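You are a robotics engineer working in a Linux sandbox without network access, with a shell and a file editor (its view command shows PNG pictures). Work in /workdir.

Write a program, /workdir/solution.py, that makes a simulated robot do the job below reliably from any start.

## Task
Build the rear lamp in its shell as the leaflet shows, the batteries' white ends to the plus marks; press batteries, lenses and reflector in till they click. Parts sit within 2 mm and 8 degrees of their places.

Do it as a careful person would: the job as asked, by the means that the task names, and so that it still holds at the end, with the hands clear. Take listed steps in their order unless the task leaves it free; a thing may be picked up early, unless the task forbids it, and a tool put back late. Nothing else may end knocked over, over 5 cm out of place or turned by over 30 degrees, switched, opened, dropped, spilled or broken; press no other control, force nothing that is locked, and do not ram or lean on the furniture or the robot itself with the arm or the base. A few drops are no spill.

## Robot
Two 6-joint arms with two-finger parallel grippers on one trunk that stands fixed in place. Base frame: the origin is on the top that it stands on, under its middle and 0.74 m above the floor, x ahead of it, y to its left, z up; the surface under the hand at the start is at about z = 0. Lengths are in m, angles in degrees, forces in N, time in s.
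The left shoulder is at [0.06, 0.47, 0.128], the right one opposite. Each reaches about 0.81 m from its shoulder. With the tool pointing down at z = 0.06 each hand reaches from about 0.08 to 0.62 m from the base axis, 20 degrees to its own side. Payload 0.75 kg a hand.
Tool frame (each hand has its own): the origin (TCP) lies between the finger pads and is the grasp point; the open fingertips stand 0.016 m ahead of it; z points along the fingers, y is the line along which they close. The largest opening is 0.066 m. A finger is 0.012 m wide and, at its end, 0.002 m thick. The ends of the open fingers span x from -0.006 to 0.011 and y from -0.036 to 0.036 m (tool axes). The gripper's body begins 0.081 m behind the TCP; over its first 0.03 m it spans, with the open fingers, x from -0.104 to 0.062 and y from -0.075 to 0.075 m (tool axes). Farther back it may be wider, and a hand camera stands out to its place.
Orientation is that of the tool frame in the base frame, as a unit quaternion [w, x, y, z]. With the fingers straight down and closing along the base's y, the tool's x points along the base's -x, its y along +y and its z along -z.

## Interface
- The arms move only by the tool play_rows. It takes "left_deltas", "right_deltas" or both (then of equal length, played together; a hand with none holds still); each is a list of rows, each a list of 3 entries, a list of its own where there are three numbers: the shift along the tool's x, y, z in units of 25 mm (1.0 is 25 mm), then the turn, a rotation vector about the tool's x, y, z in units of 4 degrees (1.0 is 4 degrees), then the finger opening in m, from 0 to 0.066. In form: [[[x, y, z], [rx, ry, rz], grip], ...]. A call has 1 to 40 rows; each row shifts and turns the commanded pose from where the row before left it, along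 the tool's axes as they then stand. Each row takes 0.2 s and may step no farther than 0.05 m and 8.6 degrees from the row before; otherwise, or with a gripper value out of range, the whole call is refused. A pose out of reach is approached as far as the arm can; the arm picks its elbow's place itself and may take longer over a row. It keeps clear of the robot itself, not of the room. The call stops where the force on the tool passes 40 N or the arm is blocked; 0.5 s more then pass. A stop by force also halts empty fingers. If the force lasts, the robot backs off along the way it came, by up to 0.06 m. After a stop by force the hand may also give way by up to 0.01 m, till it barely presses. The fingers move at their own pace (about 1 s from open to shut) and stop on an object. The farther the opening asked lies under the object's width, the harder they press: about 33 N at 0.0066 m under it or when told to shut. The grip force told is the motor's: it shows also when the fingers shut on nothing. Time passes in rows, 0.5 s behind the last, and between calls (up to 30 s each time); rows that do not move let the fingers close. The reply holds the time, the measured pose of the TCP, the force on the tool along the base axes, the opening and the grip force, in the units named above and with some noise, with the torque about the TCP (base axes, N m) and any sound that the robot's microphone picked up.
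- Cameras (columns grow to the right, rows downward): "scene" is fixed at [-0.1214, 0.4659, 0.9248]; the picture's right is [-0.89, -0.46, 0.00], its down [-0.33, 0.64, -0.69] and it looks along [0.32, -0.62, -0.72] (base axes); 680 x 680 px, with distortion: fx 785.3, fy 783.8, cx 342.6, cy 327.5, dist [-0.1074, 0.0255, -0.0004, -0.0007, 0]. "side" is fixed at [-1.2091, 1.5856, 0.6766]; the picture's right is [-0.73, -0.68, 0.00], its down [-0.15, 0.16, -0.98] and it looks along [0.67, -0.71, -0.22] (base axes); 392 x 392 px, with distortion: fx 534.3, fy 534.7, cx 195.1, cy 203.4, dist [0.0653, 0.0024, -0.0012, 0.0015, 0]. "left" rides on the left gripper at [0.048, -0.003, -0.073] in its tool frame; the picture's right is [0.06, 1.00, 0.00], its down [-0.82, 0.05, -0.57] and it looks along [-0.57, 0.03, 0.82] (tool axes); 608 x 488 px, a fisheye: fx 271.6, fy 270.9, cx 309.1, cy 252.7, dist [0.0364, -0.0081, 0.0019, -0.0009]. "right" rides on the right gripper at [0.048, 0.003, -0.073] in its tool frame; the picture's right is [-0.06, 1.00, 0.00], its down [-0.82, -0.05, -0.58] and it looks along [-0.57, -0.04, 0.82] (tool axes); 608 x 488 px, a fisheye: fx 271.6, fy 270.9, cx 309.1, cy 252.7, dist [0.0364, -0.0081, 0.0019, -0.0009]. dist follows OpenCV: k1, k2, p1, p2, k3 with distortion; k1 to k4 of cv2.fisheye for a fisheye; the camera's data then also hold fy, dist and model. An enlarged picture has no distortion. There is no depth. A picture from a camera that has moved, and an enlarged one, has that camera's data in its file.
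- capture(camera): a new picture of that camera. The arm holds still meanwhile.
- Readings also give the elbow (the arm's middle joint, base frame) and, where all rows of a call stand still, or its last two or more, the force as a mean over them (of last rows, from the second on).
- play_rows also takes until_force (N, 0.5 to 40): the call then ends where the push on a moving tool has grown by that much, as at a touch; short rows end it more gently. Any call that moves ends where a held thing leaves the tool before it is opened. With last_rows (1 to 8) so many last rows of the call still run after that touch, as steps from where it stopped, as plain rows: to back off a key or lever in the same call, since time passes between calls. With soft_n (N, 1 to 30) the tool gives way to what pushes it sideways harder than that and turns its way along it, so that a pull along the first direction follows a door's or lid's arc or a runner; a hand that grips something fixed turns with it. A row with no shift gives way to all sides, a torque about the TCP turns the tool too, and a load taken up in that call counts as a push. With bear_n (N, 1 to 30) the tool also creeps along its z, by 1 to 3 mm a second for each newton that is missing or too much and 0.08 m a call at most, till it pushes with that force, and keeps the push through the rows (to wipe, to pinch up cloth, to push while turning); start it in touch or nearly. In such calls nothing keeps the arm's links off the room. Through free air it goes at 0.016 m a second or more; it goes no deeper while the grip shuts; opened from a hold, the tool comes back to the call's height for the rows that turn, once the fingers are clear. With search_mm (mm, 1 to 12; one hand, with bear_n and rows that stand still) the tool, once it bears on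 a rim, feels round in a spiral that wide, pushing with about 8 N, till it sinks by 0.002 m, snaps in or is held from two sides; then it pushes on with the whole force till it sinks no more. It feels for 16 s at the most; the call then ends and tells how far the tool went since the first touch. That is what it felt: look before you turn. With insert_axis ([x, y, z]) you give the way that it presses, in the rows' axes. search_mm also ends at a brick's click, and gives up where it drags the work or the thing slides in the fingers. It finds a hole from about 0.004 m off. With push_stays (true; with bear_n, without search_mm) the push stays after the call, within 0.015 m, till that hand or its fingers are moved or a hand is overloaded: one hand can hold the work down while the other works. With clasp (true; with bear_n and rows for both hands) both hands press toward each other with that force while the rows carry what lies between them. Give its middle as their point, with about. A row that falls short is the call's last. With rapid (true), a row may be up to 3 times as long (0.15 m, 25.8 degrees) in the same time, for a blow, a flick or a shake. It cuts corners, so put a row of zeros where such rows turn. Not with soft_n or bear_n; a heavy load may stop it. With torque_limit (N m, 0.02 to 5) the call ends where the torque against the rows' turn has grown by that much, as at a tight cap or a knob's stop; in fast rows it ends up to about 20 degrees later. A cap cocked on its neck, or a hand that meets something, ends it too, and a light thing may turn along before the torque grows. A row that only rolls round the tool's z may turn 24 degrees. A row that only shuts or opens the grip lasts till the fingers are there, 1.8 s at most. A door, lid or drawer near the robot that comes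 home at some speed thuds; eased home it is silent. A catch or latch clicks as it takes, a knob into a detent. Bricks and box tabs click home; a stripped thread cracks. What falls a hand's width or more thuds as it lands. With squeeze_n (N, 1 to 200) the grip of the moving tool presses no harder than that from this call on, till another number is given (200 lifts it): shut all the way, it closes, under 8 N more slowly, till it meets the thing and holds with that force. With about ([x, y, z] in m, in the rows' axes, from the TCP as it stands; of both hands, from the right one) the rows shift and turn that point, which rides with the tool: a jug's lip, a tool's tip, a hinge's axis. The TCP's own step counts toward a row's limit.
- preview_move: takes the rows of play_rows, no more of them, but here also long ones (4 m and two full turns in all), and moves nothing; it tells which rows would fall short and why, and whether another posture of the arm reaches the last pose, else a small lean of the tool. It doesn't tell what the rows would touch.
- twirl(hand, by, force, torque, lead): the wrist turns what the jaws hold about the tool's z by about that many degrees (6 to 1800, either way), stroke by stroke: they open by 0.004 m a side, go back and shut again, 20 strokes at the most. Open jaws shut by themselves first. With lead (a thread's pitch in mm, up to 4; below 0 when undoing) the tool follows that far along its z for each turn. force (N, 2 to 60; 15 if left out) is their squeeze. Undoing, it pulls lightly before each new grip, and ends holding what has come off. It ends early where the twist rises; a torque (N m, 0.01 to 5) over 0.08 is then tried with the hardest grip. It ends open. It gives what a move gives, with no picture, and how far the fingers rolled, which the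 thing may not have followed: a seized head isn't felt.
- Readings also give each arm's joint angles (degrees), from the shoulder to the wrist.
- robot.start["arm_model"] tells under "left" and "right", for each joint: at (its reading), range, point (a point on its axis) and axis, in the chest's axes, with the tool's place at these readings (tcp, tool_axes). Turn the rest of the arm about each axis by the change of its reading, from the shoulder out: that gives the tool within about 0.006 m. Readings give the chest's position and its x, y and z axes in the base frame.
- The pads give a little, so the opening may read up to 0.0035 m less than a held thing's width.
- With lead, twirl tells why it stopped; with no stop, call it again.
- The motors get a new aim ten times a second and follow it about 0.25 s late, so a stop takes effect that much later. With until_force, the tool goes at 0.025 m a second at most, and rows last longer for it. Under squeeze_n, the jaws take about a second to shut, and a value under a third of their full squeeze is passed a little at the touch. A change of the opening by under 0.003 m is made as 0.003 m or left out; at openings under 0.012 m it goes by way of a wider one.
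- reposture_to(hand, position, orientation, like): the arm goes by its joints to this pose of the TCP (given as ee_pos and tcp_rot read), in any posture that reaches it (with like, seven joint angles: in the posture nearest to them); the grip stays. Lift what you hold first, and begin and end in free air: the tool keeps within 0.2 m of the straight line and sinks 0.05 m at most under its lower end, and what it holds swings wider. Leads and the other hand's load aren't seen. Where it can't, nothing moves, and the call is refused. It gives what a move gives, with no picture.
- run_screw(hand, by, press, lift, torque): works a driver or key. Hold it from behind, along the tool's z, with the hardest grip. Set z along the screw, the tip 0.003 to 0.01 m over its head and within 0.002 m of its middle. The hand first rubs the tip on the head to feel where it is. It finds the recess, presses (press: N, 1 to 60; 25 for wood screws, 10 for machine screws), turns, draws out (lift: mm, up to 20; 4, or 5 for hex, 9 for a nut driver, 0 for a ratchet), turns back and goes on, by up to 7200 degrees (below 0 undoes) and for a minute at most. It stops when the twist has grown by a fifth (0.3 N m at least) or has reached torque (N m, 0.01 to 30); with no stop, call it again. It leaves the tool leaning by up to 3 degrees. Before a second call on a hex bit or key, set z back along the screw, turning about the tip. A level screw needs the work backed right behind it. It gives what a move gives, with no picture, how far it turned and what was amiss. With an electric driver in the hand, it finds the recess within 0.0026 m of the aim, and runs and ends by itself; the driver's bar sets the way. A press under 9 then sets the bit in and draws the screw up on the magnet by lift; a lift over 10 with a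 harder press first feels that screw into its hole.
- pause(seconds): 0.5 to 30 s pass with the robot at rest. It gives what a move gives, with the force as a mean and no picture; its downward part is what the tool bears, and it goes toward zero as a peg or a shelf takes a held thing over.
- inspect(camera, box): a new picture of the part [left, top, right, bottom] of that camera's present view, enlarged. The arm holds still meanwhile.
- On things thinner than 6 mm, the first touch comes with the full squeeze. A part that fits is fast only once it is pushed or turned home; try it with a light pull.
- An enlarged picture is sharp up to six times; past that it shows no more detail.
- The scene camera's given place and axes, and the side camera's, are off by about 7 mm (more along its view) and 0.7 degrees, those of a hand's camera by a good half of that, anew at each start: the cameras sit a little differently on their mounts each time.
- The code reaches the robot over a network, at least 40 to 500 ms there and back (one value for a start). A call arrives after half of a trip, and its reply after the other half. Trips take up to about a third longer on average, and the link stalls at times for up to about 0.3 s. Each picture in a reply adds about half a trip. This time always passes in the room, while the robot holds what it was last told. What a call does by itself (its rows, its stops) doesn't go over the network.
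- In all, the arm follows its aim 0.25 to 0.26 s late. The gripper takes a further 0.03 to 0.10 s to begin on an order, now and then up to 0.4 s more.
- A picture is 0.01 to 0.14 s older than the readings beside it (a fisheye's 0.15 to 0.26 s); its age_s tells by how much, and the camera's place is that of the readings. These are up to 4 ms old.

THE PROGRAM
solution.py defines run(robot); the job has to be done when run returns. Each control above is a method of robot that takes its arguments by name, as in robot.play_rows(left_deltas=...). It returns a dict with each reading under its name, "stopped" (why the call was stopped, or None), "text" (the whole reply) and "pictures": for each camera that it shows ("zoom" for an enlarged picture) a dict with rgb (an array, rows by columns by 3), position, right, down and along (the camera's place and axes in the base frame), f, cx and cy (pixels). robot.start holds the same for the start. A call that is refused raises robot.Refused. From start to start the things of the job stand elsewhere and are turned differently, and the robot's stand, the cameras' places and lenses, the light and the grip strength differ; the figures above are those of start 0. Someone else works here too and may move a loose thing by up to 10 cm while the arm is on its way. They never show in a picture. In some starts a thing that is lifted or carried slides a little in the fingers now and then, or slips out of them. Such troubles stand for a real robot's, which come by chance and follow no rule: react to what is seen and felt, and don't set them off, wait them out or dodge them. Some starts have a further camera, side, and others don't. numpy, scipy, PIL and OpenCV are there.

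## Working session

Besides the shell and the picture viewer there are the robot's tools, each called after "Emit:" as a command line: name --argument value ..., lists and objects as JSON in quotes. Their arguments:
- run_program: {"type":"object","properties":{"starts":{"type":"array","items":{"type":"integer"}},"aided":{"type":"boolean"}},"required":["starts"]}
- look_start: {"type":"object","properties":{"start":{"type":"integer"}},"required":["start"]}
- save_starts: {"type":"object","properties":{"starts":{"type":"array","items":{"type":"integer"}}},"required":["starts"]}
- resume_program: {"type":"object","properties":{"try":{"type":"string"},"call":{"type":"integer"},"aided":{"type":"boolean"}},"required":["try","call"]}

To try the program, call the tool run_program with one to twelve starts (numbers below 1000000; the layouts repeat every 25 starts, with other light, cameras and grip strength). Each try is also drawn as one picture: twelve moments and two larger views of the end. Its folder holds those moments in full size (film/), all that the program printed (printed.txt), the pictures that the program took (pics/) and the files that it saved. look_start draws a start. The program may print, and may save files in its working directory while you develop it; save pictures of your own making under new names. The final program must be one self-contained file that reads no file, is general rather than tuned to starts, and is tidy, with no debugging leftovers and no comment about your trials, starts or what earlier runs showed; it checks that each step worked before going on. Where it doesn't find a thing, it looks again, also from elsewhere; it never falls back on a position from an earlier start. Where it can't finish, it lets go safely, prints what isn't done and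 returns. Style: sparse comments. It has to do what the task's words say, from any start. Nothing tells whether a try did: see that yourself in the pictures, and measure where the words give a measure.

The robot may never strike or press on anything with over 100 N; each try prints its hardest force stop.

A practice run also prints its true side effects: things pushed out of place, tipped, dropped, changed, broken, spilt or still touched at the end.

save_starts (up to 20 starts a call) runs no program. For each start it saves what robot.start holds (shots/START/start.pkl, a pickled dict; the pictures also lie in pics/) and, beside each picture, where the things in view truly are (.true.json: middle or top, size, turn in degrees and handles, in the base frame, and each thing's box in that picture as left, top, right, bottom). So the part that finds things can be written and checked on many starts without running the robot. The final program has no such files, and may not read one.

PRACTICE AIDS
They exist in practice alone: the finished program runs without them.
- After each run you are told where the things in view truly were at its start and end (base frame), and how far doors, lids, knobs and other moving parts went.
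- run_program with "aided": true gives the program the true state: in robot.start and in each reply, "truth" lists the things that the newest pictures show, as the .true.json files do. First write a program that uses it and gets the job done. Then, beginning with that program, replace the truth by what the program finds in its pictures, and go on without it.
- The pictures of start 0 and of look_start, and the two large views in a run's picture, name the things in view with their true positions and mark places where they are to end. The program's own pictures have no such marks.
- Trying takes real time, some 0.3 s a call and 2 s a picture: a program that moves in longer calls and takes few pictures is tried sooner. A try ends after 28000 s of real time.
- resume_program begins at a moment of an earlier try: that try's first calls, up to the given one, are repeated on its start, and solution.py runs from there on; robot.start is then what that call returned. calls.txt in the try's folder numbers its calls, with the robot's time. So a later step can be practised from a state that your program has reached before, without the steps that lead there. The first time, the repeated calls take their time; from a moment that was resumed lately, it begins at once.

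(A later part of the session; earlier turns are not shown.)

```bash
cd /workdir; cat src/h_job.py
```

```text
# ---------------------------------------------------------------- the job

class Job:
    def __init__(self, robot):
        self.robot, self.arm = robot, Arm(robot)
        self.steps = leaflet()
        self.body, self.plan = self.arm.body, Planner(self.arm, self.steps)
        self.step = self.part = self.grasp = self.held = self.shell = self.white = None

    @property
    def left(self):
        return [step for step in self.steps if not step.sure]

    # ---- the shell

    def overview(self, point, yaw=None):
        self.arm.opening = 66
        self.plan.gaze(point, 290, -5, yaw)
        return self.arm.look(around(point, 135) * (1, 1, 0) + point[2] * Z)

    def sweep(self, wide):
        """Views of the whole bench; a wide sweep takes in more of it, and from other sides."""
        for point in np.r_[SURVEY + (25, -35), OUTSKIRTS] if wide else SURVEY:
            try:
                yield self.overview(np.r_[point, 2], -120 if wide else None)
            except Unreachable:
                pass

    def find_shell(self):
        for view in chain(self.sweep(False), self.sweep(True)):
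            guess = spot_shell(view)
            if guess is not None:
                T, score = fit(FIXTURE, view, guess, doubt((4, 4, 12, 3, 3, 3)), [self.arm.fingers()], 6000)
                note('  first', score, apart(T, guess))  #D
                if score > 0.4:
                    T = facing(view, T)
                    self.white = mat_white(view, T)
                    self.body.first_seen = pose(T[:3, 3] * (1, 1, 0) + 4 * Z, turn(Z, heading(T[:3, 0])))
                    self.body.learn(self.arm.q, inv(view.camera) @ T)
                    return
        raise Trouble('the shell is not to be found')

    def covers(self):
        """What may hide edges in the shell."""
        parts = [(p.kind.shape, self.shell @ inv(self.plan.shell) @ p.T, 0.3) for p in self.plan.fitted]
        if self.part:
            parts.append((self.part.kind.shape, self.arm.grip @ self.held, 1.0))
        return parts + [self.arm.fingers()]

    def shell_view(self):
        return self.arm.look(carry(self.plan.shell, [(42 * x, 81 * y, 5) for x, y in CORNERS]))

    def see_shell(self, spread=2.5, tilt=0.1):
        """Measures the shell from where the camera is now."""
        plan, view = self.plan, self.shell_view()
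        self.shell, best = plan.shell, 0
        covers = self.covers()
        for wide in (1, 3):
            T, score = fit(FIXTURE, view, plan.shell, wide * doubt((spread, spread, spread, tilt, tilt, 0.4 * spread)), covers, 3000)
            if plan.fixed:
                T, score = fit(SHELL, view, T, doubt((0.6, 0.6, 0, 0, 0, 0.4)), covers, 600)
            note('  shell', score, untwist(inv(plan.shell) @ T))  #D
            if score > best:
                self.shell, best = T, score
            if best > 0.55:
                break
        if best < (0.43 if plan.fitted else 0.5):
            raise Trouble('the shell is not to be seen')
        if plan.fixed and best > 0.58 and norm(apart(self.shell, plan.shell)[:3]) > 4:
            plan.strayed = inv(self.body.fixture) @ self.shell
            note('TROUBLE', 'strayed')  #D
        return view

    def calibrate(self):
        """Learns the arm's true geometry from views of the shell, and where the fingers are in the picture."""
        arm, body = self.arm, self.body
        for yaw, pitch in (0, 10), (0, -15), (-60, 20), (-100, 0), (50, 25), (90, -15), (140, 10), (190, 0):
            try:
                self.plan.gaze(body.fixture[:3, 3], 170, pitch, yaw)
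                view = self.see_shell(*((7, 2.8) if len(body.views) < 4 else (3, 1.2)))
                body.learn(arm.q, inv(view.camera) @ self.shell)
            except Trouble:
                continue
        if len(body.views) < 5:
            raise Trouble('the shell is not to be measured')
        self.plan.fixed = [Box(body.fixture, (x - a, y - b, 0), (x + a, y + b, top), 2) for x, y, a, b, top in STANDS]
        for place in (-110, 0, 90), (0, -140, 110), (0, 140, 110):
            self.plan.go(pose(carry(body.fixture, place), hand_down(0)))
            view = arm.look(around(arm.grip[:3, 3] - 15 * arm.grip[:3, 2], 45))
            T, score = fit(finger_edges(arm.width), view, arm.grip, doubt((4, 4, 4, 0.5, 0.5, 0.5)), tries=4000)
            note('fingers', score, untwist(inv(arm.grip) @ T))  #D
            if score > 0.5:
                body.fingers = inv(view.camera) @ T
                return
        raise Trouble('the fingers are not to be seen')

    # ---- loose parts

    def scan(self, view, kind, thorough):
        """For each spot in a view where such a part may lie: its strength and the ways that it may lie."""
        ground = self.body.fixture[2, 3] - 2
        sheet = Sheet(view, ground + kind.level, self.white)
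        for part in self.plan.fitted:
            sheet.blank(carry(part.T, part.kind.corners))
        if not thorough:
            sheet.blank(carry(self.plan.shell, list(product((-30, 30), (-69, 69), (0, RIM)))))
        return [(spot[0], recognise(view, kind, spot, ground, [self.arm.fingers()], thorough))
                for spot in spots(sheet, kind, thorough) if spot[1][0] < self.plan.back - 20 * kind.long]

    def survey(self, missing=None):
        """Looks over the bench for the parts that are left, and thoroughly for a missing kind."""
        found = []
        for view in self.sweep(missing is not None):
            for kind in {step.kind for step in self.steps if not step.placed}:
                found += [Part(kind, ways[0].T, strength * ways[0].merit) for strength, ways in self.scan(view, kind, kind is missing)]
        self.plan.loose = sift(found)
        for p in self.plan.loose: note('  saw', p.kind.name, p.middle, p.merit)  #D

    def close_up(self, part, yaw=None):
        self.arm.opening = 66
        self.plan.gaze(part.middle, 160 if part.kind.long else 135, 0 if yaw is None else 10, yaw)
        return self.arm.look(around(part.middle, max(part.high.max() + 8, 25)))

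    def examine(self, guess, thorough):
        """Looks closely for a part, from more sides while it is unclear if and how it lies there."""
        kind, view = guess.kind, self.close_up(guess)
        found = [ways for strength, ways in self.scan(view, kind, thorough)
                 if strength > 0.25 and norm((ways[0].middle - guess.middle)[:2]) < 20]
        ways, yaw = max(found, key=lambda ways: ways[0].merit, default=[])[:3], heading(-self.arm.grip[:3, 0])
        for way in ways:
            way.merit = -oddness(kind, way.T)
        for more in 60, -60, 130, -130, None:
            for way in ways:
                way.T, score = polish(kind, view, way.T, [self.arm.fingers()])
                way.merit += score - 0.47
            ways = by_merit(ways)
            note('  ways', [(round(float(w.merit), 2), w.T[:3, 2].round(1).tolist()) for w in ways[:3]])  #D
            ways = [way for way in ways if way.merit > max(ways[0].merit, 0) - 0.11]
            if not ways or len(ways) == 1 and ways[0].merit > 0.11 or more is None:
                break
            view = self.close_up(ways[0], yaw + more)
        return Part(kind, ways[0].T) if ways and ways[0].merit > 0 else None

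    def find(self, kind):
        plan = self.plan
        for search in range(4):
            if search:
                self.survey(kind if search > 1 else None)
            for guess in by_merit(p for p in plan.loose if p.kind is kind and (p.merit > 0.2 or search > 1)):
                plan.loose.remove(guess)
                part = self.examine(guess, search > 1 or kind is not CUP)
                if part:
                    plan.loose = [p for p in plan.loose if part.distance(p.middle) > 2] + [part]
                    return part
        raise Lost(f'the {kind.name} is not to be found')

    # ---- handling

    def see_held(self, covers=()):
        """Measures how the part sits in the fingers."""
        kind, grip = self.part.kind, self.arm.grip
        view = self.arm.look(carry(grip @ self.held, kind.middle + 1.3 * (kind.corners - kind.middle)))
        least, best = 0.35, None
        for wide in (1, 3, 8):
            spread = (1.2 * wide, 0.3, 1.2 * wide, 0.7, 2.5 * wide, 0.7)
            T, score = fit(kind.shape, view, grip @ self.held, doubt(spread, inv(self.held)), [self.arm.fingers(), *covers], 1500 * wide)
            note('  held', score, apart(inv(grip) @ T, self.held))  #D
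            if score > least:
                least, best = score + 0.04, T
        if best is None:
            raise Trouble(f'the {kind.name} is not to be seen in the fingers')
        self.held = inv(grip) @ best

    def descend(self, G, slack):
        """Brings the open fingers down round a part."""
        arm = self.arm
        arm.follow(arm.line(shifted(G, 11 * Z)), 6)
        arm.settle(shifted(G, 10 * Z), 1.2)
        arm.follow(arm.line(shifted(G, 0.8 * Z)), 3)
        for _ in range(6):
            miss = apart(G, arm.grip)
            note('  at', miss, arm.force)  #D
            if abs(miss[:3] * (1, 1, 1.3)).max() < 1 or arm.force[2] > 8:
                break
            arm.nudge(G)
        if arm.grip[2, 3] - G[2, 3] > slack:
            for tip in carry(arm.grip, finger_corners(arm.width, 0).mean(1)):
                self.plan.fixed.append(Box(pose(tip), (-2, -2, -6), (2, 2, 0), 3))
            raise Trouble('something is in the way of the fingers')

    def take(self, part, move, gap):
        arm, kind, hold, width = self.arm, part.kind, move.hold, move.grasp.width
        arm.opening, arm.clicked = width + 14, False
        self.plan.go(self.plan.above(part.T @ hold, 28))
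        view = arm.look(carry(part.T, kind.middle + 1.2 * (kind.corners - kind.middle)) + around(0 * Z, 6))
        T, score = fit(kind.shape, view, part.T, lying_doubt(kind, part.T, 2, 2, 2), [arm.fingers()], 3000)
        note('  over', score, apart(T, part.T))  #D
        if score < 0.4:
            raise Trouble(f'the {kind.name} has gone')
        part.T, arm.opening = T, width + gap
        self.descend(T @ hold, min(move.grasp.depth, 3) + 0.1)
        arm.open(0)
        note('  width', arm.width, arm.reply['right_finger_force'], apart(T @ hold, arm.grip))  #D
        if not -4 < arm.width - width < 1.5:
            raise Trouble(f'the fingers missed the {kind.name}')
        self.plan.loose = [p for p in self.plan.loose if p is not part]
        self.part, self.grasp, self.held = part, move.grasp, inv(arm.grip) @ T
        self.held = pose(R=swing(self.held[:3, :3] @ hold[:3, 1], Y)) @ self.held
        self.held[1, 3] = 0
        arm.follow(arm.line(self.plan.above(arm.grip, 25)), 8)
        self.see_held()

    def lower(self, goal, end, push):
        """Leads the grip down to that height over the goal, pushing no harder than that. Gives the height reached."""
        arm, patience = self.arm, 3 if push < 10 else 0
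        for _ in range(30):
            off, firm = apart(arm.grip, goal)[:3], arm.force[2] > push
            note('    low', off[2], apart(arm.grip, goal)[[0, 1, 3, 4, 5]], arm.force)  #D
            patience -= firm
            if off[2] < end + 0.4 or patience < 0 or arm.clicked:
                break
            spared = np.clip(0.4 * off[:2], -0.25, 0.25)
            arm.nudge(shifted(goal, (*spared, off[2] if firm else max(off[2] - 2.5, end - 1))), 1.0)
        return off[2]

    def let_go(self):
        arm, kind = self.arm, self.part.kind
        arm.relax()
        self.part = None
        arm.open(self.grasp.width + kind.gap)
        out = arm.grip @ pose(-7 * Z)
        arm.follow(arm.line(out), 3)
        arm.opening += 8
        arm.follow(arm.line(shifted(out, 16 * Z)), 6)

    def laying(self, T):
        """The grip that lays the held part at T, or as flat there as the hand can lean."""
        kind, middle = self.part.kind, carry(T, self.part.kind.middle)
        upright = rotvec(swing((T @ inv(self.held))[:3, 2], -Z))
        for share in np.linspace(0, 1, 9):
            leaning = pose(middle, turn(upright, share)) @ pose(-middle) @ T
            G = shifted(leaning, Z * (kind.bottom(T) - kind.bottom(leaning))) @ inv(self.held)
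            if angle(G[:3, 2], -Z) < 56 and self.plan.clearance(G) > 3 and self.body.reach(G)[1] > 0:
                return G
        raise Unreachable(f'the {kind.name} cannot be laid down')

    def put_down(self, T):
        part, self.step.placed = self.part, False
        self.doubt_inside(4)
        self.plan.go(self.plan.above(self.laying(T), 14))
        with suppress(Trouble):
            self.see_held()
        self.lower(self.laying(T), -1, 7)
        part.T, part.merit = self.arm.grip @ self.held, 2
        self.plan.loose.append(part)
        self.let_go()

    def restage(self, part, goal, direct, gap):
        """Lays a part down where and how it can be taken for its goal, if that beats the direct way."""
        fixture, room = self.body.fixture, norm(part.high - part.low) / 2 + 12
        places = [spot for side in ((-70, 0, 0), (0, -130, 0), (30, 130, 0))
                  for spot in free_spots(self.overview(carry(fixture, side)), fixture, self.white, min(room, 45))]
        move, after = self.plan.best_stage(part, goal, places)
        note('  restage', move.cost, after, np.array(places).round().tolist())  #D
        if move.cost + 1.5 < direct and after + 0.5 < direct:
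            self.take(part, move, gap)
            self.put_down(move.end)
            return True
        if np.isinf(direct):
            raise Trouble(f'the {part.kind.name} is out of reach')

    def recover(self):
        """Frees the hand after a step went wrong. What it still holds goes back to where it lay."""
        arm = self.arm
        for last in False, False, True:
            with suppress(Trouble):
                arm.relax()
                if self.part and arm.width > self.grasp.width - 6 and not arm.clicked and not last:
                    arm.follow(arm.line(self.plan.above(arm.grip, max(50 - arm.grip[2, 3], 1))), 4)
                    self.put_down(self.part.T)
                    return
                self.part = None
                arm.open(arm.width + 4)
                arm.follow(arm.line(self.plan.above(arm.grip, max(40 - arm.grip[2, 3], 5))), 6)
                return

    # ---- fitting

    def engaged(self, seat):
        """Whether the held part is on its way in, not caught on a rim and turned in the fingers."""
        kind = self.part.kind
        self.see_held([(SHELL, self.shell, 0.2)])
        off = carry(self.arm.grip @ self.held, kind.corners) - carry(self.shell @ seat, kind.corners)
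        note('  engaged', np.ptp(off, axis=0), off.mean(0))  #D
        return np.ptp(off[:, :2], axis=0).max() < 3.4 and (np.ptp(off[:, 2]) < 3.4 or off[:, 2].max() < kind.entry - 2.5)

    def tight(self, seat):
        """Whether the shell comes along when the held part is lifted a little."""
        arm = self.arm
        arm.relax()
        arm.follow(arm.line(shifted(arm.grip, 4 * Z)), 2)
        T, score = fit(SHELL, self.shell_view(), shifted(self.shell, 1.5 * Z), doubt((1, 1, 2.5, 1.5, 2.5, 1)), self.covers(), 4000)
        note('  tight', score, apart(T @ seat, self.shell @ seat))  #D
        return score > 0.45 and apart(T @ seat, self.shell @ seat)[2] > 1.6

    def line_up(self, seat):
        """Brings the held part square over its seat, above all else. Gives the grip that seats it."""
        arm, kind = self.arm, self.part.kind
        for _ in range(4):
            self.see_shell()
            self.see_held()
            goal = self.shell @ seat @ inv(self.held)
            if np.isinf(self.plan.costs(goal)[1]):
                raise Trouble(f'the {kind.name} has turned in the fingers')
            off = apart(arm.grip, goal)
            if norm(off[:2]) < 2.5 and norm(off[3:]) < 3 and off[2] < kind.hover - 3:
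                break
            if norm(off[:2]) > 3.5 or norm(off[3:]) > 4:
                arm.settle(shifted(goal, kind.hover * Z), 2.5, 3)
            self.lower(goal, kind.hover - 6, 7)
        return goal

    def insert(self, seat):
        arm, kind = self.arm, self.part.kind
        self.plan.go(shifted(self.plan.shell @ seat, (kind.hover + 2) * Z) @ inv(self.held))
        for bias in (0, 0), (0, 0), (-0.6, 0), (0, -0.8), (0.6, 0), (0, 0.8):
            goal = shifted(self.line_up(seat), (*bias, 0))
            for again in kind is not LENS, kind is not LENS, False:
                if self.lower(goal, kind.entry + 1, 7) > kind.entry + 2 or norm(apart(arm.grip, goal)[:2]) < 1.1 or not again:
                    break
                arm.follow(arm.line(shifted(goal, (kind.entry + 10) * Z)), 4)
            height = self.lower(goal, max(kind.release, 1), 7)
            if arm.clicked or height < max(kind.entry - 3.5, kind.release + 0.5) and self.engaged(seat) or kind.press and self.tight(seat):
                break
            arm.relax()
            arm.follow(arm.line(shifted(goal, kind.hover * Z)), 4)
        else:
            raise Trouble(f'the {kind.name} does not go in')
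        goal = shifted(arm.grip, -Z * apart(arm.grip, goal)[2])
        self.lower(goal, *((-4, 28) if kind.release < 0 else (kind.release, 6.9)))
        self.let_go()

    def see_fitted(self, kind, seat, yaw=0):
        """The part at or near its seat, or None."""
        self.arm.opening = 66
        self.plan.gaze(carry(self.plan.shell, seat[:3, 3]), 150, 15, yaw)
        view = self.see_shell()
        if not kind.long:
            view = self.arm.look(around(carry(self.shell @ seat, kind.middle), kind.high.max() + 8))
        least, best = 0.45, None
        for wide in (1, 4):
            doubts = lying_doubt(kind, self.shell @ seat, 1.2 * wide, (1 if kind.long else 3) * wide, 2 * wide)
            T, score = fit(kind.shape, view, self.shell @ seat, doubts, self.covers() + [(SHELL, self.shell, 0.2)], 1500 * wide)
            note('  fitted', score, apart(inv(self.shell) @ T, seat), kind.name)  #D
            if score > least:
                least, best = score + 0.06, Part(kind, self.plan.shell @ inv(self.shell) @ T, score)
        return best

    def seated(self, part, seat, height):
        """Whether a part lies square over its seat, and no higher than that."""
        if part is None:
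            return False
        T, kind = inv(self.plan.shell) @ part.T, part.kind
        off = carry(T, kind.middle) - carry(seat, kind.middle)
        askew = angle(T[:3, 2], seat[:3, 2]) if kind.round else norm(apart(T, seat)[3:] * (0.6 if kind is BOARD else 1))
        return norm(off[:2]) < 1.8 and off[2] < height and askew < (4 if kind.long else 9)

    def press(self, part, push):
        arm, (opening, yaw) = self.arm, part.kind.press
        top = carry(part.T, part.kind.corners)[:, 2].max()
        G = pose((*part.middle[:2], top), self.plan.shell[:3, :3] @ hand_down(yaw))
        arm.opening = opening
        self.plan.go(shifted(G, 14 * Z))
        self.lower(G, -10, push)
        arm.relax()
        arm.follow(arm.line(shifted(arm.grip, 15 * Z)), 5)

    def doubt_inside(self, count):
        """Has the first parts checked again, as long as the lens does not hide them."""
        if not any(step.placed and step.kind is LENS for step in self.steps):
            for step in self.steps[:count]:
                step.sure = False

    def bring(self, step, part):
        """Takes a part and sets it in its seat, or else lays it down where that can be done."""
        kind, goal = step.kind, self.plan.shell @ step.seat
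        move = self.plan.best_move(part, goal, kind.grasps[0], kind.lean)
        note(kind.name, part.middle, 'cost', move.cost, 'tilt', move.hold is not None and angle((part.T @ move.hold)[:3, 2], -Z))  #D
        in_shell = (abs(carry(inv(self.plan.shell), part.middle)[:2]) < (30, 69)).all()
        gap = kind.gap + 1 if in_shell else 7
        cost = np.inf if in_shell and kind.press else move.cost
        if cost > (5.5 if step.tries > 9 else 7) and self.restage(part, goal, cost, gap):
            step.tries -= 1
            return
        self.take(part, move, gap)
        try:
            self.insert(inv(self.plan.shell) @ move.end)
        finally:
            step.placed = True
            self.doubt_inside(4 if in_shell or step is self.steps[5] else kind in (CUP, BUTTON))

    def secure(self, step):
        """Checks the part in its seat and presses it till it clicks. One that sits wrongly is taken out again."""
        arm, kind, seat = self.arm, step.kind, step.seat
        step.placed, pushes = False, [28, 34]
        try:
            for yaw in 0, 70, -70:
                part = self.see_fitted(kind, seat, yaw)
                while kind.press and pushes and not arm.clicked and self.seated(part, seat, 5):
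                    self.press(part, pushes.pop(0))
                    part = self.see_fitted(kind, seat, yaw)
                step.sure = arm.clicked if kind.press else self.seated(part, seat, 2)
                if step.sure or not pushes:
                    break
        finally:
            step.placed = True
        if not step.sure:
            note('TROUBLE', kind.name, 'did not seat')  #D
            step.placed, step.tries = False, step.tries - 1
            if part:
                self.bring(step, part)
        elif kind is BOARD:
            for later, (_, seat) in zip(self.steps[1:], ON_BOARD):
                later.seat = pose((*carry(inv(self.plan.shell) @ part.T, seat[:3, 3])[:2], later.seat[2, 3]))

    def build(self):
        park_left(self.robot)
        self.find_shell()
        self.calibrate()
        self.survey()
        while self.left:
            step = self.step = self.left[0]
            if step.tries < 1:
                raise Trouble(f'the {step.kind.name} cannot be fitted')
            try:
                if step.placed:
                    self.secure(step)
                else:
                    self.bring(step, self.find(step.kind))
            except Lost:
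                raise
            except Trouble as trouble:
                note('TROUBLE', trouble)  #D
                print(f'Trying again: {trouble}.')
                step.tries -= 1
                self.recover()

    def withdraw(self):
        self.arm.opening = 66
        self.plan.go(pose(np.r_[MIDDLE - (0, 120), 200], hand_down(0)))


def run(robot):
    job = Job(robot)
    try:
        job.build()
        print('The rear lamp is built.')
    except (Trouble, robot.Refused) as trouble:
        print(f'Stopped: {trouble}. Not fitted: {", ".join(step.kind.name for step in job.left)}.')
        job.recover()
    with suppress(Trouble):
        job.withdraw()
    finish(job)  #D
```

```bash
cd /workdir; cat src/d_kin.py src/e_arm.py src/f_plan.py
```

```text
# ---------------------------------------------------------------- kinematics

class Chain:
    """An arm's six joints as the robot's model gives them. Works on stacks of postures, too."""

    def __init__(self, start, side):
        model = start['arm_model'][side]
        self.used = [j for j, (low, high) in enumerate(model['range']) if high > low]
        chest = np.array(start['chest position'])
        self.axes = unit(np.array(model['axis'])[self.used])
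        self.points = 1000 * (np.array(model['point'])[self.used] + chest)
        self.at, self.limits = np.array(model['at'])[self.used], np.array(model['range'])[self.used]
        self.tool = pose(1000 * (np.array(model['tcp']) + chest), rigid(np.array(model['tool_axes']).T))
        self.screws = np.zeros((6, 4, 4))
        self.screws[:, :3, :3] = np.cross(np.eye(3), self.axes[:, None])
        self.screws[:, :3, 3] = np.cross(self.points, self.axes)

    def links(self, q):
        t = np.radians(q - self.at)[..., None, None]
        links = np.eye(4) + np.sin(t) * self.screws + (1 - np.cos(t)) * (self.screws @ self.screws)
        for j in range(1, 6):
            links[..., j, :, :] = links[..., j - 1, :, :] @ links[..., j, :, :]
        return links

    def forward(self, q):
        return self.links(q)[..., 5, :, :] @ self.tool

    def jacobian(self, q, point):
        links = self.links(q)
        axes = (links[..., :3, :3] @ self.axes[..., None])[..., 0]
        points = (links[..., :3, :3] @ self.points[..., None])[..., 0] + links[..., :3, 3]
        return np.concatenate([np.radians(np.cross(axes, point[..., None, :] - points)), axes], -1).swapaxes(-1, -2)

    def solve(self, T, q):
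        """The postures near q that reach T, and whether they do."""
        for _ in range(30):
            now = self.forward(q)
            miss = apart(T, now)
            if abs(miss).max() < 0.005:
                break
            J = self.jacobian(q, now[..., :3, 3])
            Jt = J.swapaxes(-1, -2)
            step = np.linalg.solve(Jt @ J + 1e-3 * np.eye(6), Jt @ miss[..., None])[..., 0]
            q = q + step * 20 / np.maximum(abs(step).max(-1, keepdims=True), 20)
        return q, abs(miss).max(-1) < 0.05

    def reach(self, T):
        """The elbow-up postures that reach T, and how far they keep from the joints' limits and the straight wrist."""
        q = np.tile(READY, T.shape[:-2] + (1,))
        out = T[..., :3, 3] - 200 * T[..., :3, 2] - self.points[0]
        q[..., 0] = np.degrees(np.arctan2(out[..., 1], out[..., 0]))
        q[..., 5] = rotvec(self.forward(q)[..., :3, :3].swapaxes(-1, -2) @ T[..., :3, :3])[..., 2]
        q, reached = self.solve(T, q)
        q = wrap(q)
        room = np.minimum(q - self.limits[:, 0], self.limits[:, 1] - q).min(-1)
        return q, np.where(reached, np.minimum(room, np.minimum(q[..., 4] - 15, q[..., 2] - 18)), -90)


class Body:
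    """The arm as it truly is: joint offsets, camera mount and the fixture's place, from views of the shell in it."""

    DOUBT = np.array([2.5] * 6 + [4, 4, 4, 0.8, 0.8, 0.8] + [40, 40, 2, 0.2, 0.2, 10])

    def __init__(self, joints, mount):
        self.chain, self.given_mount, self.mount = joints, mount, mount
        self.offset, self.views = np.zeros(6), []
        self.fixture = self.first_seen = None
        self.fingers = inv(mount) @ pose(FINGERTIPS)

    def camera(self, q):
        return self.chain.forward(q + self.offset) @ self.mount

    def grip(self, q):
        return self.camera(q) @ self.fingers

    def reach(self, G):
        q, room = self.chain.reach(G @ inv(self.mount @ self.fingers))
        return q - self.offset, room

    def solve(self, G, q):
        q, reached = self.chain.solve(G @ inv(self.mount @ self.fingers), q + self.offset)
        return q - self.offset, reached

    def learn(self, q, seen):
        """Takes in a view: the shell's pose in the camera's frame at the posture q."""
        self.views.append((q, seen))
        qs, seen = (np.array(column) for column in zip(*self.views))

        def misses(x):
            x = x * self.DOUBT
            found = self.chain.forward(qs + x[:6]) @ self.given_mount @ twist(x[6:12]) @ seen
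            miss = apart(found, self.first_seen @ twist(x[12:])) / np.repeat([0.5, 0.25], 3)
            return np.r_[(miss / (1 + (miss ** 2).mean(1, keepdims=True) / 9) ** 0.25).ravel(), x / self.DOUBT]

        x = least_squares(misses, np.zeros(18), method='lm').x * self.DOUBT
        self.offset, self.mount = x[:6], self.given_mount @ twist(x[6:12])
        self.fixture = self.first_seen @ twist(x[12:])


# ---------------------------------------------------------------- moving

class Trouble(Exception):
    """A step did not work."""


class Unreachable(Trouble):
    """The arm cannot get there."""


class Lost(Trouble):
    """A part is nowhere to be seen."""


def rows_along(tools, opening):
    steps = [untwist(inv(a) @ b) for a, b in zip(tools, tools[1:])]
    return [[(d[:3] / 25).tolist(), (d[3:] / 4).tolist(), opening / 1000] for d in steps]


class Arm:
    """The right arm. Poses are those of the grip, the point between the fingertips."""

    def __init__(self, robot):
        self.robot, self.chain = robot, Chain(robot.start, 'right')
        self.clicked = False
        self.read(robot.start)
        self.aim, self.opening = self.q - SAG, 66.0
        self.lens = robot.start['pictures']['right']
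        self.body = Body(self.chain, inv(self.tool) @ camera_pose(self.lens))

    def read(self, reply):
        w, x, y, z = reply['right_tcp_rot']
        self.tool = pose(1000 * np.array(reply['right_ee_pos']), Rotation.from_quat([x, y, z, w]).as_matrix())
        q = np.array(reply['right_joint angles'])[self.chain.used]
        T = self.chain.forward(q)
        J = self.chain.jacobian(q, T[:3, 3])
        self.q = q + np.linalg.solve(J.T @ J + 2 * np.eye(6), J.T @ apart(self.tool, T))
        self.width, self.stopped = 1000 * reply['right_width'], reply.get('stopped')
        self.force = np.array(reply['right_wrist_force'])
        for sound in re.findall(r'\b(?:snap|pop)\b', reply.get('text', '')):
            self.clicked = sound == 'snap'
        if 'out of reach' in reply.get('text', ''):
            self.stopped = self.stopped or 'a row fell short'
        self.reply = reply  #D
        odd = [l for l in reply.get('text', '').split('\n') if not l.startswith(('time_s', 'left_', 'right_', 'right joints', 'chest', 'stops so far'))]  #D
        if any(odd) or self.stopped: note('   REPLY', odd, self.stopped)  #D

    @property
    def grip(self):
        return self.body.grip(self.q)

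    def play(self, aims, idle=5.0):
        """Commands these postures, one a row. Up to the idle force, the joints are within their play of the aim."""
        before, aims = self.q, np.r_[[self.aim], aims]
        rows = rows_along(self.chain.forward(np.r_[aims, [aims[-1]] * 2]), self.opening)
        for first in range(0, len(rows), 40):
            self.read(self.robot.play_rows(right_deltas=rows[first:first + 40]))
            if self.stopped:
                self.aim = self.q - SAG
                raise Trouble(f'the arm stopped: {self.stopped}')
        self.aim = aims[-1]
        KIN.append(np.r_[self.q, self.aim, self.force, self.reply['right_ft_torque'], idle > 5])  #D
        if abs(self.force).max() < idle:
            way, slack = np.sign(aims[-1] - aims[-2]), self.aim + SAG - self.q
            slack += 0.5 * (way * PLAY - slack) * (way * (self.q - before) > 0.1)
            self.aim = self.q - SAG + np.clip(slack, -PLAY - 0.2, PLAY + 0.2)

    def follow(self, postures, stride=25.0):
        """Moves through these postures in rows of at most that stride."""
        path = np.r_[[self.q], postures]
        aims = [self.aim]
        for a, b in zip(path, path[1:]):
            slack = np.clip(aims[-1] + SAG - a + 6 * (b - a), -PLAY, PLAY)
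            aims += [a - SAG + slack, b - SAG + slack]
        aims = np.array(aims)
        tools = self.chain.forward(aims)
        steps = apart(tools[1:], tools[:-1])
        rows = np.maximum(norm(steps[:, :3], axis=1) / stride, norm(steps[:, 3:], axis=1) / min(6.5, stride))
        marks = np.r_[0, np.cumsum(rows + 1e-6)]
        at = np.linspace(0, marks[-1], int(np.ceil(marks[-1])) + 1)[1:]
        self.play(np.array([np.interp(at, marks, joint) for joint in aims.T]).T, 5 + stride)

    def line(self, G, q=None):
        """The postures along the straight way to G."""
        q = self.q if q is None else q
        start = self.body.grip(q)
        d = apart(G, start)
        count = int(max(norm(d[:3]) / 6, norm(d[3:]) / 5)) + 1
        postures = []
        for share in np.arange(1, count + 1) / count:
            q, reached = self.body.solve(pose(start[:3, 3] + share * d[:3], turn(d[3:], share) @ start[:3, :3]), q)
            if not reached:
                raise Unreachable('out of reach')
            postures.append(q)
        return postures

    def nudge(self, G, stride=2.0):
        """One short move toward G, which first takes up the joints' play."""
        step, slack = self.line(G)[-1] - self.q, self.aim + SAG - self.q
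        way = np.sign(step) * (abs(step) > FINE)
        taut = self.aim + way * np.maximum(0.9 * PLAY - way * slack, 0)
        count = int(np.clip(norm(apart(G, self.grip)[:3]) / stride + 1, 1, 38))
        self.play(taut + np.outer(np.arange(count + 1) / count, 0.85 * abs(way) * step))

    def settle(self, G, within=0.6, rounds=6):
        """Brings the grip to G; height counts for less than the other directions."""
        for _ in range(rounds):
            miss = apart(G, self.grip)
            if norm(miss * (1, 1, 0.5, 0.6, 0.6, 0.8)) < within:
                return
            self.nudge(G)

    def relax(self):
        """Takes the load off the joints."""
        self.play(np.linspace(self.aim, self.q - SAG, 4)[1:], 0)

    def open(self, opening):
        self.opening = float(np.clip(opening, 0, 66))
        self.play([self.aim], 0)

    def look(self, points):
        """An enlarged picture of the hand camera that holds these points."""
        camera = self.body.camera(self.q)
        seen = carry(inv(camera), points)
        seen = np.clip(seen[:, :2] / np.maximum(seen[:, 2:], 1), -1.3, 1.3)
        want = (seen.min(0) + seen.max(0)) / 2 + np.array([[-0.5], [0.5]]) * max(np.ptp(seen, axis=0).max(), 0.38)
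        box = np.arctan(want)
        for _ in range(30):
            corners = np.array([(x, y) for x in box[:, 0] for y in box[:, 1]])
            r = norm(corners, axis=1, keepdims=True) + 1e-9
            corners *= np.tan(np.minimum(r, 1.3)) / r
            box += 0.4 * (np.arctan(want) - np.arctan([corners.min(0), corners.max(0)]))
        box = np.clip(box * self.lens['f'] + (self.lens['cx'], self.lens['cy']), 0, self.lens['rgb'].shape[1::-1])
        reply = self.robot.inspect(camera='right', box=np.rint(box).astype(int).ravel().tolist())
        TRUTH.update(now=reply.get('truth'), keys=list(reply))  #D
        return View(reply['pictures']['zoom'], camera)

    def fingers(self):
        """The fingers, as something that hides edges."""
        return finger_solids(self.width), self.grip, 1.0


def park_left(robot):
    """Takes the left hand out of the work space."""
    w, x, y, z = robot.start['left_tcp_rot']
    R, here = Rotation.from_quat([x, y, z, w]).as_matrix(), 1000 * np.array(robot.start['left_ee_pos'])
    if here[1] < 350:
        there = np.array([min(here[0], 320), 420, max(here[2], 230)])
        tools = [pose(p, R) for p in np.linspace(here, there, int(norm(there - here) / 25) + 2)]
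        robot.play_rows(left_deltas=rows_along(tools, 66))


# ---------------------------------------------------------------- choosing postures and ways

class Box:
    """Something in the way, which the fingers keep room from."""

    def __init__(self, T, low, high, room):
        self.T, self.low, self.high, self.room = T, np.array(low), np.array(high), room

    @property
    def middle(self):
        return carry(self.T, (self.low + self.high) / 2)

    def distance(self, points):
        out = abs(carry(inv(self.T), points) - (self.low + self.high) / 2) - (self.high - self.low) / 2
        return norm(np.maximum(out, 0), axis=-1) + np.minimum(out.max(-1), 0)


class Part(Box):
    """A part, or what may be one: merit tells how well the pictures bear it out."""

    def __init__(self, kind, T, merit=1.0, room=5):
        super().__init__(T, kind.low, kind.high, room)
        self.kind, self.merit = kind, merit


@dataclass
class Move:
    cost: float = np.inf
    grasp: Grasp = None
    hold: np.ndarray = None  # the grip in the part's frame
    end: np.ndarray = None   # where the part goes


def trunk_gap(G):
    """How far the hand is from the trunk, a foot with a post that leans backward."""
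    x, y, z = np.moveaxis(carry(G, OUTLINE), -1, 0)
    return (np.hypot(x + 0.58 * np.maximum(z - 100, 0), y) - np.interp(z, (45, 70, 110), (58, 46, 32))).min(-1)


class Planner:
    """Keeps the hand clear of the table, the parts, the robot's own posts and the leaflets behind the mat."""

    def __init__(self, arm, steps):
        self.arm, self.body, self.steps = arm, arm.body, steps
        self.fixed, self.loose, self.strayed = [], [], pose()

    @property
    def shell(self):
        return self.body.fixture @ self.strayed

    @property
    def fitted(self):
        return [Part(step.kind, self.shell @ step.seat, room=2) for step in self.steps if step.placed]

    @property
    def likely(self):
        return [part for part in self.loose if part.merit > 0.3]

    def clearance(self, G):
        points = carry(G, BULK)
        gaps = [points[..., 2] - 5, norm(points[..., :2] - self.arm.chain.points[0, :2], axis=-1) - 75]
        if self.body.fixture is not None:
            x, y, z = np.moveaxis(carry(inv(self.body.fixture), points), -1, 0)
            gaps[0] = z
            gaps += [np.maximum(z - 30, np.maximum(abs(x) - 30, abs(y) - 70)), 0.9 * (self.back - 30 - points[..., 0]) + 0.45 * z]
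        return np.minimum(np.min(gaps + [part.distance(points) for part in self.likely], axis=(0, -1)), trunk_gap(G))

    @property
    def back(self):
        """Where the leaflets stand."""
        return self.body.fixture[0, 3] + 190

    def costs(self, G):
        """The postures for a stack of grip poses, and how awkward each is."""
        q, room = self.body.reach(G)
        gap = self.clearance(G)
        cost = np.maximum(1 - room / 15, 0) + 2 * np.maximum(1 - gap / 30, 0) ** 2 + (np.maximum(q[..., 2] - FOLDED, 0) / 15) ** 2
        return q, np.where((room > 2) & (gap > 6), cost, np.inf)

    def outward(self, G):
        """Away from the arm's own base or the trunk: of length one close to them, and nil farther off."""
        base, trunk = (G[:3, 3] - self.arm.chain.points[0]) * (1, 1, 0), G[:3, 3] * (1, 1, 0)
        return unit(base) * ramp(norm(base), 220, 150) + unit(trunk) * ramp(norm(trunk), 170, 110)

    def above(self, G, height):
        return shifted(G, max(height, 0) * Z + 0.8 * max(height - 12, 0) * self.outward(G))

    def allows(self, G):
        """Asks the robot whether it can come down to G, with room to spare from its own body."""
        arm, near = self.arm, shifted(G, -8 * self.outward(G))
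        q = self.body.reach(np.array([self.above(near, height) for height in (60, 28, 12, 0)]))[0]
        tools = arm.chain.forward(np.r_[np.linspace(arm.aim, q[0] - SAG, 5), q[1:] - SAG])
        text = arm.robot.preview_move(right_deltas=rows_along(tools, arm.opening))['text']
        note('  preview', q[-1], text[:100])  #D
        return not re.search(r'fall short: row [\d, ]*[4-7]', text)

    def way(self, postures):
        """Through these postures by the joints, at an even height."""
        path = np.concatenate([np.linspace(a, b, int(abs(b - a).max() / 4) + 2)[1:] for a, b in zip(postures, postures[1:])])
        G = self.body.grip(path)
        ends = self.body.grip(np.array([postures[0], postures[-1]]))[:, 2, 3]
        G[:, 2, 3] = np.maximum(G[:, 2, 3], np.linspace(*ends, len(path) + 1)[1:])
        lifted, reached = self.body.solve(G, path)
        return list(np.where(reached[:, None], lifted, path)), self.clearance(G).min()

    def go(self, G):
        """Up, over and down to G."""
        arm = self.arm
        q, room = self.body.reach(G)
        if room < 0 or self.clearance(G) < 0:
            raise Unreachable('out of reach')
        now = arm.grip
        if norm(apart(G, now)[[0, 1, 3, 4, 5]]) < 12 and abs(q - arm.q).max() < 60:
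            arm.follow(arm.line(G), 10)
            return
        up = arm.line(self.above(now, TRAVEL - now[2, 3]))
        down = [q] + arm.line(self.above(G, TRAVEL - G[2, 3]), q)
        over, gap = self.way([up[-1], down[-1]])
        if gap < min(20, self.clearance(np.array([now, G])).min() - 2):
            hub = self.body.reach(pose(np.r_[MIDDLE, 115], hand_down(0)))[0]
            over = self.way([up[-1], np.r_[hub[:5], up[-1][5]], np.r_[hub[:5], q[5]], down[-1]])[0]
        arm.follow(up + over + down[-2::-1])

    def gaze(self, point, distance, pitch=0, yaw=None):
        """Goes where the camera sees the point from about that far, clear of the fingers."""
        options = np.array(list(product(range(-180, 180, 15), pitch + np.array([0, 15, -15, 30, -30, -45]), (1, 1.25, 1.6))))
        G = np.array([pose(point, hand_down(y, p)) @ pose(-CAMERA - far * distance * turn(Y, -8) @ Z) for y, p, far in options])
        q, cost = self.costs(G)
        yaws, pitches, far = options.T
        cost += abs(pitches - pitch) / 15 + 10 * (far - 1) + np.where((G[:, 2, 3] < 38) | (q[:, 2] > FOLDED), np.inf, 0)
        cost += abs(q - self.arm.q).max(1) / 200 if yaw is None else abs(wrap(yaws - yaw)) / 30
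        if not np.isfinite(cost.min()):
            raise Unreachable('nowhere to look from')
        self.go(G[cost.argmin()])

    def hold_costs(self, part, grasp, lean, taking):
        """The holds of a part where it lies (taking) or where it is to go, and how awkward each is."""
        G = part.T @ grasp.holds
        tips = carry(G, FINGER_TIP[:2])[..., 2].min(-1) - abs(G[..., 2, 1]) * grasp.width / 2
        G[..., 2, 3] += np.maximum(part.kind.bottom(part.T) + 0.7 - tips, 0) * taking
        tilt = np.degrees(np.arccos(np.clip(-G[..., 2, 2], -1, 1)))
        camera_low = -np.degrees(np.arcsin(G[..., 2, 0].clip(-1, 1)))
        able = (tilt < lean + 1) & (abs(G[..., 2, 1]) < 0.42) & (taking | (camera_low < 21))
        cost = np.where(able, (tilt / 30) ** 2 + 8 * abs(G[..., 2, 1]) + grasp.costs, np.inf)
        if able.any():
            cost[able] += self.costs(G[able])[1] + self.costs(shifted(G[able], 35 * Z))[1] / 2
        if able.any() and (taking or lean > 20):
            cost[able] += self.crowding(part, grasp, G[able])
        return G, cost

    def crowding(self, part, grasp, G):
        """How much the things around a part are in the fingers' way."""
        corners = np.concatenate([finger_corners(grasp.width + gap, back) for gap, back in ((1, 0), (6, 0), (6, 7), (6, 14), (6, 22))])
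        fingers = carry(G, np.r_[corners, (corners + np.roll(corners, 1, 1)) / 2].reshape(-1, 3))
        others = self.fixed + self.likely + [p for p in self.fitted if p.kind is not BOARD]
        if part.kind is CUP and self.steps[0].placed:
            others.append(Box(self.shell @ BOARD_SEAT, (-5.9, -5.9, 0), (5.9, 5.9, 11.6), 6))
        return sum(6 * np.clip(1 - other.distance(fingers).min(-1) / other.room, 0, 2) ** 2
                   for other in others if other is not part and other.distance(part.middle) < 40 + part.high.max())

    def best_move(self, part, goal, grasp, lean, ask=True):
        """The hold that best suits both taking a part and putting it at the goal."""
        G, take = self.hold_costs(part, grasp, 52, True)
        put = self.hold_costs(Part(part.kind, goal), grasp, lean, False)[1]
        turns = grasp.spins[None] - grasp.spins[:, None]
        cost = np.where((turns % part.kind.fold == 0)[..., None], take[:, None] + put[None], np.inf)
        if part.kind is BOARD:
            cost[1::2] += 0.5
        for _ in range(80):
            a, b, k = np.unravel_index(cost.argmin(), cost.shape)
            if not ask or np.isinf(cost.min()) or self.allows(G[a, k]):
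                return Move(cost.min(), grasp, inv(part.T) @ G[a, k], goal @ pose(R=turn(Z, turns[a, b])))
            cost[a, :, k] = np.inf
        return Move()

    def best_stage(self, part, goal, spots):
        """The move that lays a part down so that it can be taken for its goal, and the cost of the move after it."""
        kind, stages, best, least = part.kind, [], (Move(), np.inf), np.inf
        for spot, up in product(spots, kind.rests[:2 if kind.round else 1]):
            for yaw in range(0, 360, 360 if kind.round and up[2] else 20):
                T = resting(kind, up, spot, yaw)
                stages.append((self.best_move(Part(kind, T), goal, kind.grasps[0], kind.lean, False).cost, T))
        for grasp, (after, T) in product(kind.grasps, sorted(stages, key=lambda stage: stage[0])):
            for ask in False, True:
                if after + 2 * grasp.costs.min() >= least or (move := self.best_move(part, T, grasp, 50, ask)).cost + after >= least:
                    break
            else:
                best, least = (move, after), move.cost + after - 0.1
        return best
```

```bash
cd /workdir; cat dbg0.py dbg1.py; cat x11.py x9.py; cat u44.py; cat lg.py
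```

```text
import os, time
TRUTH, KIN = {}, []
np.set_printoptions(precision=2, suppress=True, linewidth=200)
def note(*a):
    with open('log.txt', 'a') as f:
        f.write(' '.join(f'{x:.2f}' if isinstance(x, float) else str(x) for x in a) + '\n')

_fit, _n = fit, [0]
def fit(shape, view, guess, doubts, covers=(), tries=1500):
    T, score = _fit(shape, view, guess, doubts, covers, tries)
    if not hasattr(view, 'no'):
        _n[0] += 1; view.no = _n[0]; view.fits = []
    view.fits.append((score, shape, T, covers))
    im = (255 * (view.rgb[..., ::-1] / 255.) ** 0.75).astype(np.uint8)
    k = 608 / len(im); im = cv2.resize(im, (608, 608), interpolation=cv2.INTER_CUBIC)
    best = {}
    for f in view.fits:
        if f[0] >= best.get(id(f[1]), (0,))[0]: best[id(f[1])] = f
    for j, (sc, sh, TT, cov) in enumerate(sorted(best.values(), key=lambda f: -f[0])[:2]):
        uv = visible_edges(sh, inv(view.camera) @ TT, view, [(c, inv(view.camera) @ w, g) for c, w, g in cov])[0]
        for p in uv: cv2.circle(im, tuple(np.rint(((p + 0.5) * k - 0.5) * 16).astype(int)), 14, [(0, 255, 255), (255, 0, 255)][j], -1, cv2.LINE_AA, 4)
        cv2.putText(im, f'{view.no} {sc:.2f}', (5, 40 + 22 * j), 0, 0.7, (0, 0, 255), 2)
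    cv2.imwrite(f'o{view.no:03d}.jpg', im)
    note(f'      [{view.no}]', end := '') if False else None
    LAST[0] = view.no
    return T, score
LAST = [0]
_note = note
def note(*a): _note(f'{LAST[0]:3d}', *a)
def finish(job):
    np.save('kin.npy', KIN)
    note('END', job.arm.reply['time_s'])
    if job.body.fixture is not None:
        with suppress(Trouble): job.plan.gaze(job.body.fixture[:3, 3], 200, 15, 0); job.see_shell()
_see_held = Job.see_held
def see_held(self, covers=()):
    look = self.arm.look
    def spy(points):
        v = look(points)
        if self.part.kind.long:
            import pickle
            pickle.dump(dict(rgb=v.rgb, f=v.f, cx=v.centre[0], cy=v.centre[1], camera=v.camera, grip=self.arm.grip, held=self.held, kind=self.part.kind.name, width=self.arm.width, shell=self.shell if covers else None), open(f'held{_n[0] + 1:03d}.pkl', 'wb'))
        return v
    self.arm.look = spy
    try: _see_held(self, covers)
    finally: del self.arm.look
Job.see_held = see_held
_note2 = note
def note(*a):
    _note2(*a)
    if a[0] in ('  fitted', '  engaged', 'TROUBLE', '  shell') and TRUTH.get('now') and NAME[0]:
        th = TRUTH['now']; S = [t for t in th if t['name'] == 'lamp shell']
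        if S:
            near = [(t['name'].split()[-1][:4], (1000 * (np.array(t['centre']) - S[0]['centre'])).round().astype(int).tolist(), round(t.get('tilt', 0))) for t in th if t['name'].split()[-1] in ('board', 'cup', 'button', 'battery', 'lens', 'reflector')]
            bad = [n for n in near if abs(n[1][0]) < 40 and abs(n[1][1]) < 75 and n[1][2] < 22 and n[0] in ('boar', 'cup', 'butt') and (n[2] > 5 or abs(n[1][0] - 14) > 1)]
            if bad != NAME[1]: _note2('      ODD', bad)
            NAME[1] = bad
NAME = [1, []]

_bm = Planner.best_move
FORCE = [False]
def best_move(self, part, goal, grasp, lean, ask=True):
    if FORCE[0] and grasp is part.kind.grasps[0] and any(p is part for p in self.loose):
        return Move()
    return _bm(self, part, goal, grasp, lean, ask)
Planner.best_move = best_move
_bring = Job.bring
_forced = set()
def bring(self, step, part):
    FORCE[0] = len(step.kind.grasps) > 1 and step not in _forced
    _forced.add(step)
    try: _bring(self, step, part)
    finally: FORCE[0] = False
Job.bring = bring

_eng = Job.engaged
_once = set()
def engaged(self, seat):
    r = _eng(self, seat)
    if self.part.kind.press and self.step not in _once:
        _once.add(self.step); return False
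    return r
Job.engaged = engaged
from harness import *
import glob,sys,time
from multiprocessing import Pool
def load(f):
    d=pickle.load(open(f,'rb'))
    v=View(dict(rgb=d['rgb'],f=d['f'],cx=d['cx'],cy=d['cy']),d['camera'])
    return d,v,[k for k in KINDS if k.name==d['kind']][0]
def one(f):
    d,v,kind=load(f)
    cov=[(finger_solids(d['width']),d['grip'],1.0)]+([(SHELL,d['shell'],0.2)] if d['shell'] is not None else [])
    D=lambda w:doubt((1.2*w,0.3,1.2*w,0.7,2.5*w,0.7),inv(d['held']))
    T,s=fit(kind.shape,v,d['grip']@d['held'],D(1),cov)
    out=[]
    t=time.time()
    for x in range(-24,25,4):
        T2,s2=fit(kind.shape,v,T@pose(x*X),D(1.3),cov,1000)
        out.append(((inv(T)@T2)[0,3],s2))
    out=np.array(out); far=abs(out[:,0])>3
    k=np.argmax(np.where(far,out[:,1],0))
    return f,kind.name,s,out[k,0],out[k,1]-s,time.time()-t,d['shell'] is not None
fs=sorted(glob.glob('runs/0[23]*/held*.pkl')); fs=[f for f in fs if f[5:8]>='027']
print(len(fs))
with Pool(2) as P: R=P.map(one,fs)
pickle.dump(R,open('u44.pkl','wb'))
for k in ('circuit board','lamp lens','reflector'):
    r=[x for x in R if x[1]==k]; print(k,len(r),np.percentile([x[4] for x in r],[0,10,50,90,97]).round(3),'t',np.mean([x[5] for x in r]))
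for x in sorted(R,key=lambda x:-x[4])[:30]: print(x[0][5:],x[1],'%.2f %.1f %+.3f'%x[2:5],x[6])
import sys,re,glob,numpy as np
for run in sys.argv[1:]:
  for f in sorted(glob.glob(f'runs/{run}*/log.txt')):
    L=open(f).read().split('\n'); print('==',f.split('/')[1])
    def sc(key): return [float(l.split(key)[1].split()[0]) for l in L if f'  {key} ' in l]
    line=''
    for l in L:
        t=l[4:]
        if 'REPLY' in t and re.fullmatch(r"\s*REPLY \['stops so far[^']*'\] None",t): continue
        if ' cost ' in t: line+=f"\n {l[:3]} {t.split('[')[0].strip()} c{t.split('cost ')[1].split()[0]} t{t.split('tilt ')[1][:2]}"
        elif 'TROUBLE' in t: line+=f' !!{l[:3]} {t[8:]}!!'
        elif 'REPLY' in t: line+=' snap' if 'snap' in t else ' <'+t.strip()[6:110]+'>'
        elif t.startswith('  engaged'): line+=' e%.1f'%max(map(float,re.findall(r'-?[\d.]+',t.split(']')[0])))
        elif t.startswith('  tight'): line+=' TIGHT '+t.split('tight')[1].strip()[:28]
        elif t.startswith('  restage'): line+=' restage '+' '.join(t.split()[1:3])
        elif t.startswith('  width'): line+=' w'+t.split()[1][:4]
        elif t.startswith('  over'): line+=' o'+t.split()[1][1:]
        elif t.startswith('  ways'): line+=' ?' if '(' in t else ' x'
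        elif t.startswith('  preview'): line+=' pv'+('!' if 'would fall' in t else '')
        elif t.startswith("END") or "ODD" in t: line+=" "+t.strip()
        elif t.startswith("  shell"): line+="."
    print(line.replace('\n',' |'))
    print('   shell',np.percentile(sc('shell'),[0,10,50]).round(2),'fitted',np.percentile(sc('fitted') or [0],[0,10,50]).round(2),'held',np.percentile(sc('held') or [0],[0,10,50]).round(2),'fingers',[l.split()[2] for l in L if 'fingers 0' in l], 'low',sum('   low' in l for l in L))
```

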